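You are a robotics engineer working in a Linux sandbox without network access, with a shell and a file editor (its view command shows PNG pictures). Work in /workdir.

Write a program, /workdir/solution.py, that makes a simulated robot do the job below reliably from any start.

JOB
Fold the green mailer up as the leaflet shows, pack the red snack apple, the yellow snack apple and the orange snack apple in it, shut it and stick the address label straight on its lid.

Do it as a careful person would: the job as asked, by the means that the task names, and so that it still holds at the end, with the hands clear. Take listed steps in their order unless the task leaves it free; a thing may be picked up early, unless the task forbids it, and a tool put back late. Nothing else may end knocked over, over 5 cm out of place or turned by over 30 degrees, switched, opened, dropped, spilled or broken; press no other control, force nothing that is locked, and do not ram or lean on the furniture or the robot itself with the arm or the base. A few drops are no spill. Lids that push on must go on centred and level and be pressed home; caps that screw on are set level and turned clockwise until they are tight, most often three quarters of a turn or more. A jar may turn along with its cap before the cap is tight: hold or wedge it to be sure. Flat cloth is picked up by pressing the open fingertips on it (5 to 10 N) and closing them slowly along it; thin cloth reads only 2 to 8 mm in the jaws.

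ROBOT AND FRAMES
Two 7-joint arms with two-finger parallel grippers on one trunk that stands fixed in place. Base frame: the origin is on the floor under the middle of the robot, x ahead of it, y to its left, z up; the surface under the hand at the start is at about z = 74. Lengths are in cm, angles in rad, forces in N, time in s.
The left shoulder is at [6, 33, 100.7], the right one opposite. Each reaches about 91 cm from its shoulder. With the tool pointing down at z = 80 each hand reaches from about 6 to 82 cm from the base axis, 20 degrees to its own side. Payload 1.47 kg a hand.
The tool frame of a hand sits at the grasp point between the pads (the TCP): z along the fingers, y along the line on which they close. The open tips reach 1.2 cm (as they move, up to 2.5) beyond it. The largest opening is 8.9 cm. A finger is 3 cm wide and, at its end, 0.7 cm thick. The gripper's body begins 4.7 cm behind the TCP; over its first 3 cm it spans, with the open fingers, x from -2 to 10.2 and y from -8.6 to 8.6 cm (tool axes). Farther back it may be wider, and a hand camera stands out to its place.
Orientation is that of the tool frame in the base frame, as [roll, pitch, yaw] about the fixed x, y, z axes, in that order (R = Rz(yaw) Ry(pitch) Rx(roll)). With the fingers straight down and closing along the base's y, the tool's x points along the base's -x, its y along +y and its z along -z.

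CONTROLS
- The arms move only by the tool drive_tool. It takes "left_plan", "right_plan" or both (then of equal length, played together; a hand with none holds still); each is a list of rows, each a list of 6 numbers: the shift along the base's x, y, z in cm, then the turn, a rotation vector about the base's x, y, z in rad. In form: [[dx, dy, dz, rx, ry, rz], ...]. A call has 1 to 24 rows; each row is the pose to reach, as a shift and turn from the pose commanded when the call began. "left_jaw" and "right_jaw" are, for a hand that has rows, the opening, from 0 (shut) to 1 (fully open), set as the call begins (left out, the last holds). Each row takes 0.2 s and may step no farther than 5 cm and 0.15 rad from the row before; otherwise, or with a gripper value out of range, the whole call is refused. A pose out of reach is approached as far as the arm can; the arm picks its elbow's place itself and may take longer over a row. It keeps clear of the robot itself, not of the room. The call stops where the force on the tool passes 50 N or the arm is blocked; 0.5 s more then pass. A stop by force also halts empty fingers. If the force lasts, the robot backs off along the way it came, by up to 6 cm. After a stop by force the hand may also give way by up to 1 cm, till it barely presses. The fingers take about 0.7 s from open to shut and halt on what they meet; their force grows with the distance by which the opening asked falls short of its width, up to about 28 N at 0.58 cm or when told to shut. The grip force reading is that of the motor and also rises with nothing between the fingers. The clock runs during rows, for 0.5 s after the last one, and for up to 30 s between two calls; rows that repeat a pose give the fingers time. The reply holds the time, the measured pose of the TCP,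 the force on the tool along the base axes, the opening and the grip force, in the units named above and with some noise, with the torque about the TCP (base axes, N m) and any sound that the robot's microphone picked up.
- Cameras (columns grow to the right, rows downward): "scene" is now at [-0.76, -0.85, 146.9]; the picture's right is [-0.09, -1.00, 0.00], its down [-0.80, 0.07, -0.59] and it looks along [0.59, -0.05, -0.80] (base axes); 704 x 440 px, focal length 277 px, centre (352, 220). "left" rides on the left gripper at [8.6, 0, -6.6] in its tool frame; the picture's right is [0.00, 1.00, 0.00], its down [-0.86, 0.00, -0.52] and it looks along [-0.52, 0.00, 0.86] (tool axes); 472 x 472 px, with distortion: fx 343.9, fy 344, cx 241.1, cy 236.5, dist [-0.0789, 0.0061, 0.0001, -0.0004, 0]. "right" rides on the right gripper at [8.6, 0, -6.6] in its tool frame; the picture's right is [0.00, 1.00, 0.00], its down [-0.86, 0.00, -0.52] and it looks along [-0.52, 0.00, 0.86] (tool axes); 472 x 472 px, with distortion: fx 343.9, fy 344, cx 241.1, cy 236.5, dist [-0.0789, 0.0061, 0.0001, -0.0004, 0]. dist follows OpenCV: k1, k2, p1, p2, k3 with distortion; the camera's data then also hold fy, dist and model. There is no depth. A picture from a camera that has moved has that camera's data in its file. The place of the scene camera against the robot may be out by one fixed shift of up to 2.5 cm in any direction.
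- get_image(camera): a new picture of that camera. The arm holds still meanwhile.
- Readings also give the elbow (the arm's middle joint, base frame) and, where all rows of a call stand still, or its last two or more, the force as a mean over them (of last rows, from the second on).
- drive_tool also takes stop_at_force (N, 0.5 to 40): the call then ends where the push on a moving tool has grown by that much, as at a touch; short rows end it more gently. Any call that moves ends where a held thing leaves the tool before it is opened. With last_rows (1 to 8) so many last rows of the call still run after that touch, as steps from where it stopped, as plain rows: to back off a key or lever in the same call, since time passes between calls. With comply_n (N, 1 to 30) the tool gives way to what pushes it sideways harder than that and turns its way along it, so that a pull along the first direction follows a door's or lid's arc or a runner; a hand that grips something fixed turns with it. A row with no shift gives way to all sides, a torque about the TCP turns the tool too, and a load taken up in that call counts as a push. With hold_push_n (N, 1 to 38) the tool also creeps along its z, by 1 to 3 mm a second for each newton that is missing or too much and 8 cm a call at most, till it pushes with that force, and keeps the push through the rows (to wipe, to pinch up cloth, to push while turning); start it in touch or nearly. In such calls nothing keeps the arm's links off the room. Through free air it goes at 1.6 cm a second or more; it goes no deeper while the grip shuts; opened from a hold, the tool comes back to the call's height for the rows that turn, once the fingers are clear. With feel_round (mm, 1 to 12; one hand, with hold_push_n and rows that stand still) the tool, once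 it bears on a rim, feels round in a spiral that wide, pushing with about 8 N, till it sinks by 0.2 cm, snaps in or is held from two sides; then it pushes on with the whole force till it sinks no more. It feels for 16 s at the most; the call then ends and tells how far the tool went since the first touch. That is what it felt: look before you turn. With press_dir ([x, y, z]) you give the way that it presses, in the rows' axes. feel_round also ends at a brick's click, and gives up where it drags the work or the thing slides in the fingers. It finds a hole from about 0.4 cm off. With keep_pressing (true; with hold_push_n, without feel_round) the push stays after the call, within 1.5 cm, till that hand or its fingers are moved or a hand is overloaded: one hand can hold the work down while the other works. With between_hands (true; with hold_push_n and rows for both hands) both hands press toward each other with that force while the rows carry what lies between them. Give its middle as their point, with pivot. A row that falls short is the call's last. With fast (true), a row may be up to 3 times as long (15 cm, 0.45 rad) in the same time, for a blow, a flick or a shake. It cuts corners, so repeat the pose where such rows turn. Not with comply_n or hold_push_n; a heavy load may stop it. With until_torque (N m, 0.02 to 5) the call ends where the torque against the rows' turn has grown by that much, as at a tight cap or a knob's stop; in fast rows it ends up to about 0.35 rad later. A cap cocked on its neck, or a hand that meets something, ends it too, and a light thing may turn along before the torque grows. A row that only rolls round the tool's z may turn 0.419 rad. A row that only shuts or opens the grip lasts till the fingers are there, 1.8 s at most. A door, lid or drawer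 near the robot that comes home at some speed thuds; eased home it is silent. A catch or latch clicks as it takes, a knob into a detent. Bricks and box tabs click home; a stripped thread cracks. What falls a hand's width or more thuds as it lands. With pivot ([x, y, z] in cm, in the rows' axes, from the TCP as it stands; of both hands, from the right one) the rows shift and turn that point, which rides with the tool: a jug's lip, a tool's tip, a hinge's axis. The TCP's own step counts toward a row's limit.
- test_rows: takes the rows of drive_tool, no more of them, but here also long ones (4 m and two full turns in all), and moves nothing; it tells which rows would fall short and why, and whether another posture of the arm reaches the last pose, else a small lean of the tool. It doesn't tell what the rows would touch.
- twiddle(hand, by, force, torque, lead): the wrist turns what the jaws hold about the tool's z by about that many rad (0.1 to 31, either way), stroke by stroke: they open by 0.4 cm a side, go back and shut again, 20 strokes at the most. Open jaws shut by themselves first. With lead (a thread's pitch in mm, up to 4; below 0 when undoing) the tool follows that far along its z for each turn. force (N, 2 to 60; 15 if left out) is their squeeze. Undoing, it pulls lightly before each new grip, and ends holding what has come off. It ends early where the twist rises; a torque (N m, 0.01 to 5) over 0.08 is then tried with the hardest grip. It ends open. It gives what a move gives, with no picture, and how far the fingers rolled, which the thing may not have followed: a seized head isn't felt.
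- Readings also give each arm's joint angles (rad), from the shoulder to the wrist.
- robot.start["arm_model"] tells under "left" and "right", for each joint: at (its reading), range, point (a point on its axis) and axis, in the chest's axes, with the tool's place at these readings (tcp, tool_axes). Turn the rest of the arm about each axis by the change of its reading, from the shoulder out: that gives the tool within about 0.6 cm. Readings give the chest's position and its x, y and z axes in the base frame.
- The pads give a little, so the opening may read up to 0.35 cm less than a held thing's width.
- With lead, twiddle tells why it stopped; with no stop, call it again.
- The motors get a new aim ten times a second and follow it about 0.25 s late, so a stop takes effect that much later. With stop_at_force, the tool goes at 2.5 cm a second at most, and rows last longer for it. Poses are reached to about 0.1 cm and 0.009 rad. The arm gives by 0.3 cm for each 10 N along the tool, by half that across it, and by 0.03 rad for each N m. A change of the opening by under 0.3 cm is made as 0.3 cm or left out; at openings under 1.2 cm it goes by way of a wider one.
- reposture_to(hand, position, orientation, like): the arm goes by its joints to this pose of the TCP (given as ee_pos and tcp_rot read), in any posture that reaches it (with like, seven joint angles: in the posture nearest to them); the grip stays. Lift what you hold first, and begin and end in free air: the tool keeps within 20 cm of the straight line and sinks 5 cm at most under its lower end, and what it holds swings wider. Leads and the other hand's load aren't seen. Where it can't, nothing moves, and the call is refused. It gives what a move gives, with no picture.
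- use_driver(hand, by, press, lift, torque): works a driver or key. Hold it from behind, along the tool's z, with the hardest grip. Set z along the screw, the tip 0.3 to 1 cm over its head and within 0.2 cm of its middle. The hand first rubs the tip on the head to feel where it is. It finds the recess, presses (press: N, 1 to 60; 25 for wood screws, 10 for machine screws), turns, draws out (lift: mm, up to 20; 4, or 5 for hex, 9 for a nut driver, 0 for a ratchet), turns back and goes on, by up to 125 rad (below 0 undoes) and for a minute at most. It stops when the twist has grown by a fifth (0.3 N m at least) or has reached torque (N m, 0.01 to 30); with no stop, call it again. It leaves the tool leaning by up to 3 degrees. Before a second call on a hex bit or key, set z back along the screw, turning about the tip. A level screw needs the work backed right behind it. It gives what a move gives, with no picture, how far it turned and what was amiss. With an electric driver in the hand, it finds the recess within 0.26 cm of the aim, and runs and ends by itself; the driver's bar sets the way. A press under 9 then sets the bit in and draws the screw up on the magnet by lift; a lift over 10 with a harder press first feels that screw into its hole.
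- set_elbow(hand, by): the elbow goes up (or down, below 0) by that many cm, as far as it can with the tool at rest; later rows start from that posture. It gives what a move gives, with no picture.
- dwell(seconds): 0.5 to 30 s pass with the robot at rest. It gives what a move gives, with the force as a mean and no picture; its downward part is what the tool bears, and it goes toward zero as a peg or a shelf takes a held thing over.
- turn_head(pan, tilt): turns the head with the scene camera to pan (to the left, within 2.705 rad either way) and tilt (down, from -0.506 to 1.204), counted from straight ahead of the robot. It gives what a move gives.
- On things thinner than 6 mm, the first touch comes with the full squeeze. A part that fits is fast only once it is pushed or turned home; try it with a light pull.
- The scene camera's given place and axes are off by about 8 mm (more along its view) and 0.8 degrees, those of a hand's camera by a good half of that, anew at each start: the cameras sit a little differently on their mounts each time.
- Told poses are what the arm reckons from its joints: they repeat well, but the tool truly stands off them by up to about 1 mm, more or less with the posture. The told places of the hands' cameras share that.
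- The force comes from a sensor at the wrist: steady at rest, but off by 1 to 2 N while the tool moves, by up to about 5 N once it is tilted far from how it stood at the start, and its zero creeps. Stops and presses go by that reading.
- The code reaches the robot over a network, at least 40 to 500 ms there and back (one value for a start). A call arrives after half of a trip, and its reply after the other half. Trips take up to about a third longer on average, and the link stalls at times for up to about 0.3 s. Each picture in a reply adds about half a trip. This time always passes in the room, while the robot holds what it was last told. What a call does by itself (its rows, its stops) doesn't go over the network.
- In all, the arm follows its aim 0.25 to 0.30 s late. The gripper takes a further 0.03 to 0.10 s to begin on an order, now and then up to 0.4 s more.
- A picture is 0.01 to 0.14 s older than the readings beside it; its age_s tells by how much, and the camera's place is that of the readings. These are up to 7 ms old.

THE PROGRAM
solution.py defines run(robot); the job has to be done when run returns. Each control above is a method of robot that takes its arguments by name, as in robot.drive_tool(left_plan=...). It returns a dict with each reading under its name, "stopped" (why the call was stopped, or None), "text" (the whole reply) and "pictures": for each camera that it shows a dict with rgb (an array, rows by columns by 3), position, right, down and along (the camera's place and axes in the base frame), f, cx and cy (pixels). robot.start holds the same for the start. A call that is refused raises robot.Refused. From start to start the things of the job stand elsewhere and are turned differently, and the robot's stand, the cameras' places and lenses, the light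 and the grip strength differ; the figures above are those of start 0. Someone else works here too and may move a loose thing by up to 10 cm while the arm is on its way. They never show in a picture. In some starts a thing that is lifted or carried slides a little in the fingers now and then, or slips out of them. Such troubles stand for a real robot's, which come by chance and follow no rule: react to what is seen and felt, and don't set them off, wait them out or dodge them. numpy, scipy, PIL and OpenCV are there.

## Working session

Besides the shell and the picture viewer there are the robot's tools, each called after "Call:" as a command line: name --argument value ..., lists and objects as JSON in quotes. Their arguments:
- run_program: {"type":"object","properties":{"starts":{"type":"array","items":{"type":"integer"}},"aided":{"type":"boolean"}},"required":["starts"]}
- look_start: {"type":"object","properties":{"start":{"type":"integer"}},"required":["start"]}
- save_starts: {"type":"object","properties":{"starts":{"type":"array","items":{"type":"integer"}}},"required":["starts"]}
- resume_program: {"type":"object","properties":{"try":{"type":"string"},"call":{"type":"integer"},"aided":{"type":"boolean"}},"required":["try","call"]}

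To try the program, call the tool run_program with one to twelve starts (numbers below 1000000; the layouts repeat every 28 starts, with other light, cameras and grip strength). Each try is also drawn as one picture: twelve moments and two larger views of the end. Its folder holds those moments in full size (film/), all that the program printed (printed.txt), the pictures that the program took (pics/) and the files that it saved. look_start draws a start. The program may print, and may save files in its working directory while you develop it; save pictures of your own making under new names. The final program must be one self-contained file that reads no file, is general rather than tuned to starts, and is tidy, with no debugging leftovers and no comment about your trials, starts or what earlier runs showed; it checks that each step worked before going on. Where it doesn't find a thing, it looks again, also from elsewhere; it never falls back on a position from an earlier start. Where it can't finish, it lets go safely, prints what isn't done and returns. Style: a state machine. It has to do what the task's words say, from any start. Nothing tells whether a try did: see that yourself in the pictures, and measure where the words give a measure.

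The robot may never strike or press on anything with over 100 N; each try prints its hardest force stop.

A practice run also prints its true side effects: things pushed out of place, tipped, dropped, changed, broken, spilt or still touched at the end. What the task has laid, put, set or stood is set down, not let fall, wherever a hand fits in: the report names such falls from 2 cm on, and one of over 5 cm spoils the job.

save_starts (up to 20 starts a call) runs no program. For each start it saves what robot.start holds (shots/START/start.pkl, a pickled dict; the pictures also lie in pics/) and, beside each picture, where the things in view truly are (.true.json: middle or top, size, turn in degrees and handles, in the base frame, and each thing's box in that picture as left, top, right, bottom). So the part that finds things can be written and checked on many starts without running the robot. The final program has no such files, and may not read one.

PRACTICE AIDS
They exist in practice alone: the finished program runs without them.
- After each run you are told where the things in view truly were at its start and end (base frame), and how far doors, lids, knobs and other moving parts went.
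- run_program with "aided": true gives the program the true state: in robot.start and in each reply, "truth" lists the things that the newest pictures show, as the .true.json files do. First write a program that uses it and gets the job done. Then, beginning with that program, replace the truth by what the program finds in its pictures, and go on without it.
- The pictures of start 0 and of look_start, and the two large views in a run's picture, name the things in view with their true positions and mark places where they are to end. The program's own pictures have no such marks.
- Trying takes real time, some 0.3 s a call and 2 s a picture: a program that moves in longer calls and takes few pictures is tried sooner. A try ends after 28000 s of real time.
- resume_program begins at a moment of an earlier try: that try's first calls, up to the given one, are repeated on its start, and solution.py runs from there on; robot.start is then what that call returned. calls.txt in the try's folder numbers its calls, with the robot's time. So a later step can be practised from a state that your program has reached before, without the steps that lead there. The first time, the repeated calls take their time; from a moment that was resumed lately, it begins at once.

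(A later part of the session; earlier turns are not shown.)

```bash
cd /workdir && cat dev/r.py && cat dev/ops4.py
```

```text
def run(robot):
    b = Bot(Dev(robot)); L, R = b.arms
    box = Frame(48.3, -0.1, -90)
    R.move(R.aim + 8 * UP)
    for at, to in (((48.2, -34.5), (48, -52)), ((62.7, -37.9), (58, -52)), ((61.9, -20.2), (67, -49))): park(b, R, at, to)
    hold_lid(b, R, box, 52)
    box = Frame(48, -9, -90); shift(b, R, box, 52); truth(b, 'H1')
    flat_ears(b, L, box, 52)
    hold_lid(b, L, box, 52); let_go(b, R)
    box = Frame(48, 0, -90); shift(b, L, box, 52); truth(b, 'H2')
    flat_ears(b, R, box, 52); nudge(b, R, box); raise_flap(b, R, box, 52); wrap(b, R, box)
    L.move(lid_grip(box.side(-1), 85, 2), step=1.0); say('eased', box, L)
    hold_lid(b, R, box, 85, 2); let_go(b, L)
    box = Frame(48, -9, -90); shift(b, R, box, 85, 2); truth(b, 'H3', ('scene', 'left'))
    raise_flap(b, L, box, 85); wrap(b, L, box)
    let_go(b, R); truth(b, 'box', ('scene', 'left', 'right'))
def ray(deg, end=1):
    return vec(0, end * cos(deg), sin(deg))
FRONT_HINGE, BACK_HINGE = vec(0, -5.9, 0.15), vec(0, 5.9, 0.15)
def low(F, *point, tilt=53):
    return F.tip(point, (-sin(tilt), 0.12, -cos(tilt)), -Y)
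def polar(r, deg): return 10.75 + r * cos(deg), 0.15 + r * sin(deg)
def lid_grip(F, wall, lid=0):
    d = ray(wall + lid)
    return F.tip(BACK_HINGE + 6.88 * ray(wall) + 7.0 * X + 9.9 * d, -X * sin(72) - d * cos(72), d)
def straddle(F, x, z, gap, y=-1.0):
    return F.tip((x, y, z), -UP, -Y, gap, -X)
def down(x, y, z, camera=(0, -1, 0)):
    return Pose((x, y, z), axes(-UP, vec(*camera)))
def park(b, arm, at, to):
    arm.travel(down(*at, 92), gap=OPEN)
    arm.move(down(*at, 76.8)); arm.grip(0)
    arm.move(down(*at, 85), down(*to, 85), down(*to, 76.9), step=4); arm.grip(7.5); arm.move(down(*to, 88), step=4.5)
def ear_pose(F, end, wall, ear, radius=3.8, off=0.0):
    d, n = ray(wall, end), ray(wall + 90, end)
    along, outward = X * cos(ear) + n * sin(ear), X * sin(ear) - n * cos(ear)
    late = np.interp(ear, (40, 130), (0, 1))
    rise = np.interp(ear, (0, 45), (3.2, 3.8)) if end > 0 else 2.0
    fingers = vec(-sin(53), 0.0 if end > 0 else -0.15 * late, -cos(53))
    R = axes(fingers, -Y)
    half = 1.5 * abs(R[:, 0] @ outward) + 0.7 * abs(R[:, 1] @ outward)
    return F.tip(vec(10, 5.9 * end, 0.15) + rise * d + radius * along + (0.15 + half + off) * outward, fingers, -Y)
def hold_lid(b, arm, box, wall, lid=0):
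    F = box.side(arm.side); g = lid_grip(F, wall, lid)
    arm.travel(g.back(8) + 3 * UP, gap=7)
    arm.move(g.back(6), g); arm.grip(0); say('lid', F, arm)
def let_go(b, arm):
    arm.grip(4); arm.move(arm.aim.back(9), arm.aim.back(12) + 4 * UP)
def shift(b, arm, goal, wall, lid=0):
    arm.move(lid_grip(goal.side(arm.side), wall, lid), step=1.5)
def upright(b, arm, box, a0):
    F = box.side(arm.side); lid = lambda a: np.interp(a, (a0, 89), (0, 8))
    arm.move(*[lid_grip(F, a, lid(a)) + -0.1 * UP for a in np.linspace(a0, 89, 7)[1:]], step=1.5)
    for _ in range(4):
        miss = 11 - arm.force[2]
        if abs(miss) < 2.5: break
        arm.move(arm.aim + -UP * np.clip(miss / 40, -0.25, 0.25))
    hinge = F.point(*(BACK_HINGE + 6.88 * ray(89)))
    arm.move(arm.aim.turned(hinge, rot(box.along(1, 0, 0), -6)), turn=0.04); say('upright', F, arm)
def flat_ears(b, arm, box, back):
    F = box.side(arm.side)
    arm.travel(low(F, 17, -13, 12), gap=0)
    arm.move(low(F, 13, -12.8, 2.2), low(F, 13.2, -9, 2.2))
    arm.move(*[ear_pose(F, -1, 90, e) for e in range(0, 166, 15)], ear_pose(F, -1, 90, 178), step=1.4)
    arm.move(ear_pose(F, -1, 90, 180, off=-0.6), step=0.4, stop_at_force=5); say('front flat', F, *b.arms); truth(b, '', (arm.name,))
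    arm.move(*[ear_pose(F, -1, 90, e) for e in (165, 140, 115, 90, 70)], low(F, 18, -1, 6), low(F, 18.5, 11.5, 4.5), low(F, 13.6, 11.2, 1.4))
    arm.move(*[ear_pose(F, 1, back, e) for e in range(0, 166, 15)], ear_pose(F, 1, back, 178), step=1.4)
    arm.move(ear_pose(F, 1, back, 180, off=-0.3), step=0.4, stop_at_force=5); say('back flat', F, *b.arms); truth(b, '', (arm.name,))
    arm.move(*[ear_pose(F, 1, back, e) for e in (165, 140, 115, 90, 70)], low(F, 20, 3, 9)); truth(b, 'rest', (arm.name,))
def nudge(b, arm, box):
    F = box.side(arm.side)
    arm.move(low(F, 19, -10, 7), low(F, 7, -10, 5.5)); arm.move(low(F, 7, -7.8, 5.5), step=1); truth(b, 'nudged', (arm.name,))
    arm.move(low(F, 7, -10, 5.5), low(F, 20, -9, 7))
def raise_flap(b, arm, box, wall):
    F = box.side(arm.side); o = b.other(arm); g = o.aim
    arm.travel(low(F, 27, 0, 7), gap=0)
    o.move(g + 4.0 * UP, step=1.5); truth(b, 'lifted', (arm.name,))
    arm.move(low(F, 26.5, 0, 1.0), low(F, 23.6, 0, 1.0))
    o.move(g, step=1.5)
    upright(b, o, box, wall); truth(b, 'upright', (arm.name, 'scene'))
    way = [low(F, x, -1.0, z) for r, a in ((12.9, 15), (12.8, 27), (12.4, 38), (12, 50), (12, 62), (12, 74), (12, 83), (12, 88.5)) for x, z in [polar(r, a)]]
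    way += [low(F, x, -1.0, z) for x, z in ((10.0, 12.2), (8.3, 11.6), (6.5, 9.9), (5.7, 8.3))]
    arm.move(*way, step=1.4)
    arm.move(low(F, 5.7, -1, 6.3), step=1.0, stop_at_force=15); say('curl', F, *b.arms); truth(b, 'curl', (arm.name,))
    arm.move(low(F, 6.5, -1.5, 11), low(F, 11, -1.5, 15), low(F, 18, -1.5, 17))
def wrap(b, arm, box):
    F = box.side(arm.side); g = 6.5
    arm.travel(straddle(F, 18, 17, g), gap=g)
    arm.move(straddle(F, 16, 10.5, g), straddle(F, 12, 9.8, g))
    arm.move(*[straddle(F, x, z, g) for x, z in ((9.2, 9.4), (7.2, 8.2), (6.1, 6.4), (6, 5.3))], step=1.0)
    for g, z in ((5.5, 4.4), (4.7, 3.4), (4.0, 2.2), (3.8, 0.9)):
        arm.move(straddle(F, 10.7 - g, z, g), gap=g, step=0.7)
    say('deep', F, *b.arms); truth(b, '', (arm.name,))
    for g in (3.0, 2.3, 1.6):
        arm.move(straddle(F, 10.6 - g, 0.9, g), gap=g); print(b.reply['text'][-120:].replace('\n', '|'))
    arm.move(straddle(F, 10, 0.9, 0), gap=0); say('shut', F, *b.arms)
    arm.grip(4); arm.move(arm.aim + 10 * UP, arm.aim + F.along(8, -4, 20)); truth(b, 'left alone', (arm.name, 'scene'))
```

```bash
cd /workdir && cat src/a_core.py && cat dev/dbg.py && cat dev/b.sh
```

```text
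import math

import cv2
import numpy as np
from scipy.optimize import least_squares
from scipy.spatial.transform import Rotation

X, Y, UP = np.eye(3)
OPEN = 8.89
TABLE = 74.0


class Trouble(Exception):
    """A step did not go as planned."""


# ---------------------------------------------------------------- geometry

def vec(*values):
    return np.array(values, float)


def sin(degrees):
    return math.sin(math.radians(degrees))


def cos(degrees):
    return math.cos(math.radians(degrees))


def norm(v):
    return float(np.linalg.norm(v))


def unit(v):
    return np.asarray(v, float) / norm(v)


def spin(rotvec):
    return Rotation.from_rotvec(rotvec).as_matrix()


def rot(axis, degrees):
    return spin(unit(axis) * math.radians(degrees))


def turn_between(first, second):
    return Rotation.from_matrix(second @ first.T).as_rotvec()


def axes(fingers, camera):
    """Tool axes from the direction of the fingers and the side that the camera is on."""
    z = unit(fingers)
    x = unit(np.asarray(camera, float) - z * (z @ camera))
    return np.column_stack([x, np.cross(z, x), z])


def tip_reach(gap):
    """How far the fingertips stand out beyond the TCP at an opening."""
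    return math.sqrt(5.5 ** 2 - (gap / 2 - 0.9) ** 2) - 2.99


class Pose:
    """Place and axes of a tool in the base frame."""

    def __init__(self, p, R):
        self.p, self.R = np.asarray(p, float), R

    def __add__(self, shift):
        return Pose(self.p + shift, self.R)

    def back(self, distance):
        return self + -distance * self.R[:, 2]

    def turned(self, centre, R):
        return Pose(centre + R @ (self.p - centre), R @ self.R)

    def steps_to(self, goal, step, turn):
        rotvec = turn_between(self.R, goal.R)
        n = max(1, math.ceil(max(norm(goal.p - self.p) / step, norm(rotvec) / turn) - 1e-6))
        return [Pose(self.p + (goal.p - self.p) * i / n, spin(rotvec * i / n) @ self.R)
                for i in range(1, n + 1)]


class Frame:
    """A level frame; mirrored (side -1), it lets one set of moves serve both sides."""

    def __init__(self, x, y, yaw, side=1, z=TABLE):
        self.x, self.y, self.yaw = x, y, yaw
        self.origin = vec(x, y, z)
        self.R = rot(UP, yaw) * vec(side, 1, 1)

    def side(self, side):
        return Frame(self.x, self.y, self.yaw, side)

    def point(self, *local):
        return self.origin + self.R @ vec(*local)

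    def along(self, *local):
        return self.R @ vec(*local)

    def local(self, point):
        return (np.asarray(point) - self.origin) @ self.R

    def tip(self, point, fingers, camera, gap=0.0, pad=None):
        """The pose with the fingertips, or the tip on the side named by pad, at a point."""
        R = axes(self.along(*fingers), self.along(*camera))
        p = self.point(*point) - R[:, 2] * tip_reach(gap)
        if pad is not None:
            p -= R[:, 1] * np.sign(R[:, 1] @ self.along(*pad)) * gap / 2
        return Pose(p, R)


# ---------------------------------------------------------------- the arms

class Kinematics:
    """Forward and inverse kinematics of one arm."""

    def __init__(self, model, chest):
        self.at = np.array(model['at'])
        self.limits = np.array(model['range'])
        self.points = np.array(model['point']) + chest
        self.axes = np.array([unit(a) for a in model['axis']])
        self.tool = Pose(np.array(model['tcp']) + chest, np.array(model['tool_axes']).T)

    def chain(self, q):
        R, shift, points, joint_axes = np.eye(3), np.zeros(3), [], []
        for point, axis, turn in zip(self.points, self.axes, spin(self.axes * (q - self.at)[:, None])):
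            points.append(R @ point + shift)
            joint_axes.append(R @ axis)
            shift = shift + R @ (point - turn @ point)
            R = R @ turn
        return Pose(R @ self.tool.p + shift, R @ self.tool.R), np.array(points), np.array(joint_axes)

    def refine(self, goal, q, rounds):
        """Damped steps toward the goal that also bring the elbow upright."""
        for left in range(rounds, -1, -1):
            now, points, joint_axes = self.chain(q)
            error = np.r_[(goal.p - now.p) / 30, turn_between(now.R, goal.R)]
            if left == 0:
                return q, norm(error)
            J = np.r_[np.cross(joint_axes, now.p - points).T / 30, joint_axes.T]
            inverse = J.T @ np.linalg.inv(J @ J.T + 1e-3 * np.eye(6))
            upright = -0.4 * q[2] * np.eye(7)[2] * (left > 3)
            dq = inverse @ error + upright - inverse @ (J @ upright)
            q = q + dq / max(1, np.abs(dq).max() / 0.4)
            q[:6] = np.clip(q[:6], self.limits[:6, 0] + 0.03, self.limits[:6, 1] - 0.03)

    def posture(self, goal):
        """Joint angles at the goal with the elbow up and the wrist bent down, or None."""
        reach = goal.p - self.points[0]
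        heading = math.atan2(reach[1], reach[0]) * self.axes[0][2]
        for roll in (0.0, 1.2, -1.2):
            q = vec(heading, 0.2, 0, 1.5, roll, 1.1, 0)
            twist = self.chain(q)[0].R.T @ goal.R
            q[6] = -math.atan2(twist[1, 0] - twist[0, 1], twist[0, 0] + twist[1, 1]) * np.sign(
                -self.axes[6] @ self.tool.R[:, 2])
            q, error = self.refine(goal, q, 22)
            if error < 5e-3 and q[5] > 0:
                q[6] = (q[6] + math.pi) % (2 * math.pi) - math.pi
                return q
        return None


class Arm:
    """One arm: its readings, and the rows that take it somewhere."""

    def __init__(self, bot, name, model, chest):
        self.bot, self.name = bot, name
        self.side = 1 if name == 'right' else -1
        self.kinematics = Kinematics(model, chest)
        self.aim = self.pose

    def reading(self, key):
        return np.array(self.bot.reply[f'{self.name}_{key}'], float)

    @property
    def pose(self):
        return Pose(self.reading('ee_pos'), Rotation.from_euler('xyz', self.reading('tcp_rot')).as_matrix())

    @property
    def force(self):
        return self.reading('wrist_force')

    @property
    def gap(self):
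        return float(self.reading('finger_gap'))

    @property
    def tip(self):
        return self.pose.back(-tip_reach(self.gap)).p

    def line(self, *way, step=3.0, turn=0.14):
        """Rows straight through the given poses."""
        rows = [self.aim]
        for pose in way:
            rows += rows[-1].steps_to(pose, step, turn)
        return rows[1:]

    def route(self, goal, *via):
        """Rows through free air: the TCP passes the via points while the joints turn evenly."""
        first, last = self.reading('joint angles'), self.kinematics.posture(goal)
        if last is None:
            raise Trouble(f'the {self.name} arm cannot reach {goal.p.round()}')
        last[6] = np.clip(last[6], -3.0, 3.0)
        points = np.array([self.aim.p, *via, goal.p])
        run = np.r_[0, np.cumsum(np.linalg.norm(np.diff(points, axis=0), axis=1))]
        shares = np.linspace(0, 1, 61)
        turns = [self.kinematics.chain(first + s * (last - first))[0].R for s in shares]
        off_first, off_last = turn_between(turns[0], self.aim.R), turn_between(turns[-1], goal.R)
        dense = [Pose([np.interp(s * run[-1], run, points[:, i]) for i in range(3)],
                      spin((1 - s) * off_first + s * off_last) @ R) for s, R in zip(shares, turns)]
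        cost = np.r_[0, np.cumsum([max(norm(b.p - a.p) / 4.8, norm(turn_between(a.R, b.R)) / 0.146) + 1e-9
                                   for a, b in zip(dense, dense[1:])])]
        rows = []
        for place in np.interp(np.linspace(0, cost[-1], math.ceil(cost[-1]) + 1)[1:], cost, np.arange(61)):
            i = min(int(place), 59)
            a, b, share = dense[i], dense[i + 1], place - i
            rows.append(Pose(a.p + share * (b.p - a.p), spin(share * turn_between(a.R, b.R)) @ a.R))
        return rows

    def move(self, *way, gap=None, step=3.0, turn=0.14, **options):
        return self.bot.play({self: self.line(*way, step=step, turn=turn)}, {self: gap}, **options)

    def travel(self, goal, *via, gap=None):
        return self.bot.play({self: self.route(goal, *via)}, {self: gap})

    def grip(self, gap):
        return self.bot.play({self: [self.aim]}, {self: gap})


class Bot:
    """Both arms, played together."""

    def __init__(self, robot):
        self.robot, self.reply = robot, robot.start
        chest = np.array(robot.start['chest position'])
        self.left, self.right = self.arms = [
            Arm(self, name, robot.start['arm_model'][name], chest) for name in ('left', 'right')]

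    def other(self, arm):
        return self.left if arm is self.right else self.right

    def play(self, plans, gaps=None, **options):
        """Runs the rows. Tells whether a touch that was asked for ended them; any other stop is trouble."""
        count = max(map(len, plans.values()))
        for start in range(0, count, 24):
            call = dict(options)
            rows = {arm: (plan + plan[-1:] * count)[start:min(count, start + 24)] for arm, plan in plans.items()}
            for arm, poses in rows.items():
                call[f'{arm.name}_plan'] = [np.r_[pose.p - arm.aim.p, turn_between(arm.aim.R, pose.R)].tolist()
                                            for pose in poses]
                if gaps and gaps.get(arm) is not None and start == 0:
                    call[f'{arm.name}_jaw'] = min(1.0, gaps[arm] / OPEN)
            self.reply = self.robot.drive_tool(**call)
            stopped = self.reply['stopped']
            short = [arm.name for arm, poses in rows.items() if norm(arm.pose.p - poses[-1].p) > 2.0
                     or norm(turn_between(arm.pose.R, poses[-1].R)) > 0.1]
            for arm, poses in rows.items():
                arm.aim = arm.pose if stopped or short else poses[-1]
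            if stopped and 'stop_at_force' in options:
                return True
            if stopped or short:
                raise Trouble(stopped or f'the {short[0]} arm fell short')
        return False
# ---- dev helpers (not part of the final program)
np.set_printoptions(precision=2, suppress=True, linewidth=170)
class Dev:
    def __init__(s, robot):
        s.r = robot; s.start = dict(robot.start); s.start.setdefault('arm_model', MODEL); s.Refused = robot.Refused; s.n = 0
    def __getattr__(s, name):
        f = getattr(s.r, name)
        def call(**kw):
            rep = f(**kw); s.n += 1
            for l in rep['text'].split('\n'):
                if any(w in l.lower() for w in ('sound', 'click', 'out of reach', 'thud')): print('  !!', l[:200])
            if rep.get('stopped') and 'stop_at_force' not in kw: print('  STOP', rep['stopped'][:120])
            return rep
        return call
SHORT = lambda n: n[13:].replace('right ', 'R').replace('left ', 'L').replace(' wall', '').replace('wall ', '').replace(' ear', 'E').replace('lid wing', 'wing')
def truth(b, tag='', cams=('scene',), show=True):
    d = {}
    for c in cams:
        for t in b.robot.get_image(camera=c).get('truth', []):
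            if 'now' in t: d[SHORT(t['name'])] = t['now']
            if t['name'] == 'green mailer': d['M'] = (*t['centre'], t['yaw'], t['tilt'])
            if t['name'] == 'snack apple': d.setdefault('A', []).append(t['centre'])
            if t['name'] == 'address label': d['L'] = (*t['centre'], t['yaw'], t['tilt'])
    if show: print('ANG', tag, d.get('M'), ' '.join(f'{k}={v:.0f}' for k, v in sorted(d.items()) if k not in 'MAL' and abs(v) > 0.9))
    return d
def true_frame(b, tag='', cams=('scene',), default=None):
    m = truth(b, tag, cams).get('M'); return Frame(m[0], m[1], m[3]) if m else default
def say(tag, F, *arms):
    print(f"{tag} t={arms[0].bot.reply['time']}", *[f"{a.name[0]}: tip={F.local(a.tip)} F={np.round(a.force @ F.R, 1)} g={a.gap}" for a in arms])
#!/bin/bash
cd /workdir; cat src/a_core.py dev/model.py dev/dbg.py "$@" > solution.py; python3 -m py_compile solution.py; date +%T
```

Call:
resume_program --try "runs/031_start7" --call 74 --aided true

```text
start 7: the program ran to its end; ended at 401 s after 138 calls; force stops 0; side effects: none; picture: runs/036_start7/film.png
truly, at the start (base frame, cm): green mailer middle [48.4, 3.6, 74.1], turned -105.0 degrees; snack apple middle [48.2, -34.5, 76.5], turned -3.0 degrees; green mailer inside top [48.8, 3.5, 74.3], turned -105.0 degrees; snack apple middle [62.7, -37.9, 76.6], turned -105.0 degrees; snack apple middle [61.9, -20.2, 76.6], turned -143.0 degrees; address label middle [60.8, 35.2, 81.5], turned -94.0 degrees; green mailer front wall middle [39.4, 6.0, 74.1], turned to 0.0 degrees (shut 90.0, open 0.0); green mailer left front ear middle [42.8, 18.2, 74.1], turned to -0.0 degrees (shut 90.0, open 0.0); green mailer left outer wall middle [52.0, 16.9, 74.1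], turned to -0.0 degrees (shut 90.0, open 0.0); green mailer back wall middle [57.4, 1.1, 74.1], turned to -0.0 degrees (shut 90.0, open 0.0); green mailer left wall top middle [53.0, 20.5, 74.1], turned to 0.0 degrees (shut 90.0, open 0.0); green mailer left back ear middle [60.6, 13.3, 74.1], turned to 0.0 degrees (shut 90.0, open 0.0); green mailer right inner wall middle [42.8, -17.0, 74.1], turned to 0.0 degrees (shut 90.0, open 0.0); green mailer right front ear middle [36.2, -6.2, 74.1], turned to -0.0 degrees (shut 90.0, open 0.0); green mailer left inner wall middle [54.0, 24.1, 74.1], turned to 0.0 degrees (shut 90.0, open 0.0); green mailer right outer wall middle [44.8, -9.7, 74.1], turned to -0.0 degrees (shut 90.0, open 0.0)
truly, at the end (base frame, cm): green mailer middle [48.3, -9.0, 74.1], turned -90.0 degrees; snack apple middle [47.9, -52.0, 76.5], turned -3.0 degrees; green mailer inside top [48.7, -9.0, 74.3], turned -90.0 degrees; snack apple middle [57.9, -51.9, 76.6], turned -105.0 degrees; snack apple middle [67.0, -49.0, 76.6], turned -143.0 degrees; address label middle [60.8, 35.2, 81.5], turned -94.0 degrees; green mailer right lid wing middle [54.0, -20.7, 86.8], turned to -0.2 degrees (shut 90.0, open 0.0); green mailer left lid wing middle [54.0, 2.8, 86.8], turned to -0.1 degrees (shut 90.0, open 0.0); green mailer left wall top middle [48.3, 1.1, 81.1], turned to 80.2 degrees (shut 90.0, open 0.0); green mailer tuck flap middle [53.8, -9.0, 95.6], turned to 0.3 degrees (shut 90.0, open 0.0); green mailer left front ear middle [45.0, 1.1, 77.5], turned to 89.5 degrees (shut 90.0, open 0.0); green mailer right wall top middle [48.3, -19.0, 81.1], turned to 80.6 degrees (shut 90.0, open 0.0); green mailer left outer wall middle [48.3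, 1.4, 77.6], turned to 89.7 degrees (shut 90.0, open 0.0); green mailer left inner wall middle [48.3, 0.7, 77.8], turned to 99.1 degrees (shut 90.0, open 0.0); green mailer lid middle [54.0, -9.0, 86.8], turned to 1.0 degrees (shut 90.0, open 0.0); green mailer right outer wall middle [48.3, -19.3, 77.6], turned to 89.7 degrees (shut 90.0, open 0.0)
truly, parts that move: green mailer front wall turns from 90 (shut) to 0 (open) degrees: 0 at the start, 0 to 93.2 on the way, 88.3 at the end; green mailer left front ear turns from 90 (shut) to 0 (open) degrees: -0 at the start, -40.9 to 172 on the way, 89.5 at the end; green mailer left outer wall turns from 90 (shut) to 0 (open) degrees: -0 at the start, -0 to 90.4 on the way, 89.7 at the end; green mailer back wall turns from 90 (shut) to 0 (open) degrees: -0 at the start, -0 to 90.4 on the way, 90.4 at the end; green mailer left wall top turns from 90 (shut) to 0 (open) degrees: 0 at the start, -0.2 to 99.4 on the way, 80.2 at the end; green mailer left back ear turns from 90 (shut) to 0 (open) degrees: 0 at the start, 0 to 172 on the way, 89.5 at the end; green mailer right inner wall turns from 90 (shut) to 0 (open) degrees: 0 at the start, 0 to 108.5 on the way, 98.7 at the end; green mailer right front ear turns from 90 (shut) to 0 (open) degrees: -0 at the start, -40.9 to 172 on the way, 89.5 at the end
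ontE=92 Rinner=20 Router=90 Rtop=99 front=87 lid=3
deep t=313.3 l: tip=[-6.99  5.98 16.85] F=[ 1.5 -0.3  8.5] g=0.33 r: tip=[ 8.75 -1.03  0.92] F=[-0.9 -0.3  1.7] g=3.72
ANG  (48.1, 0.0, 74.1, -90.0, 0) RbackE=91 RfrontE=90 Rinner=58 Router=90 Rtop=99 back=89 front=87 lid=3
0.01, -0.01, 100.7]|chest axes: [[1.0, 0.0, 0.0001], [0.0, 1.0, 0.0], [-0.0001, 0.0, 1.0]]|head pan, tilt: [0.08, 0.906]
0.01, -0.01, 100.7]|chest axes: [[1.0, 0.0, 0.0002], [0.0, 1.0, 0.0], [-0.0002, 0.0, 1.0]]|head pan, tilt: [0.08, 0.906]
0.02, -0.01, 100.7]|chest axes: [[1.0, 0.0, 0.0002], [0.0, 1.0, 0.0], [-0.0002, 0.0, 1.0]]|head pan, tilt: [0.08, 0.906]
shut t=319.4 l: tip=[-6.91  5.97 16.82] F=[ 2.  -0.2  8.8] g=0.27 r: tip=[ 9.98 -0.91  1.02] F=[-1.3  0.5  3.3] g=0.93
  !! heard: click, click
ANG left alone (48.1, -0.1, 74.2, -90.0, 0) LbackE=95 LfrontE=93 Rtop=80 back=89 lid=3
eased t=325.2 l: tip=[-7.01  7.   16.88] F=[ 1.2 -1.  -1.2] g=0.33
lid t=332.0 r: tip=[ 6.95  6.98 16.86] F=[-0.  -1.4  0.3] g=0.27
ANG H3 (48.4, -8.9, 74.3, -90.0, 1) RbackE=90 RfrontE=90 Rinner=99 Router=90 Rtop=80 back=89 front=88
ANG lifted (48.5, -8.7, 78.3, -90.0, 1) RbackE=90 Rinner=99 Router=90 Rtop=80
upright t=354.8 r: tip=[ 6.96  5.85 16.83] F=[-0.1  0.3  7. ] g=0.33
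ANG upright (48.2, -8.9, 74.2, -90.0, 1) LfrontE=93 Linner=4 Louter=9 Ltop=4 Rinner=99 Router=90 Rtop=81
curl t=362.2 l: tip=[ 5.74 -0.91  6.46] F=[-0.7 -0.9  3.5] g=0.0 r: tip=[-6.95  5.82 16.83] F=[-0.3 -0.1  6.7] g=0.27
ANG curl (48.2, -8.9, 74.1, -90.0, 0) LbackE=95 LfrontE=93 Linner=15 Louter=90 Ltop=99 front=88
deep t=385.6 l: tip=[ 8.83 -0.99  0.96] F=[-1.1  0.8  1.3] g=3.75 r: tip=[-6.95  5.84 16.85] F=[-0.2 -0.   8.8] g=0.33
ANG  (48.3, -8.9, 74.1, -90.0, 0) LbackE=93 LfrontE=92 Linner=56 Louter=90 Ltop=99 back=90 front=88
0.02, -0.01, 100.7]|chest axes: [[1.0, 0.0, 0.0002], [0.0, 1.0, 0.0], [-0.0002, 0.0, 1.0]]|head pan, tilt: [0.08, 0.906]
0.01, -0.01, 100.7]|chest axes: [[1.0, 0.0, 0.0001], [0.0, 1.0, 0.0], [-0.0001, 0.0, 1.0]]|head pan, tilt: [0.08, 0.906]
0.01, -0.01, 100.7]|chest axes: [[1.0, 0.0, 0.0001], [0.0, 1.0, 0.0], [-0.0001, 0.0, 1.0]]|head pan, tilt: [0.08, 0.906]
shut t=390.8 l: tip=[10.15 -0.94  1.03] F=[ 2.3 -1.2  5.1] g=0.93 r: tip=[-6.98  5.85 16.84] F=[-0.4  0.6  8.4] g=0.27
  !! heard: click, click
ANG left alone (48.3, -9.0, 74.2, -90.0, 0) Ltop=80 RfrontE=90 Rinner=99 Router=90 Rtop=81 back=90 lid=1
ANG box (48.3, -9.0, 74.1, -90.0, 0) LfrontE=90 Linner=99 Louter=90 Ltop=80 Router=90 Rtop=81 lid=1
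```

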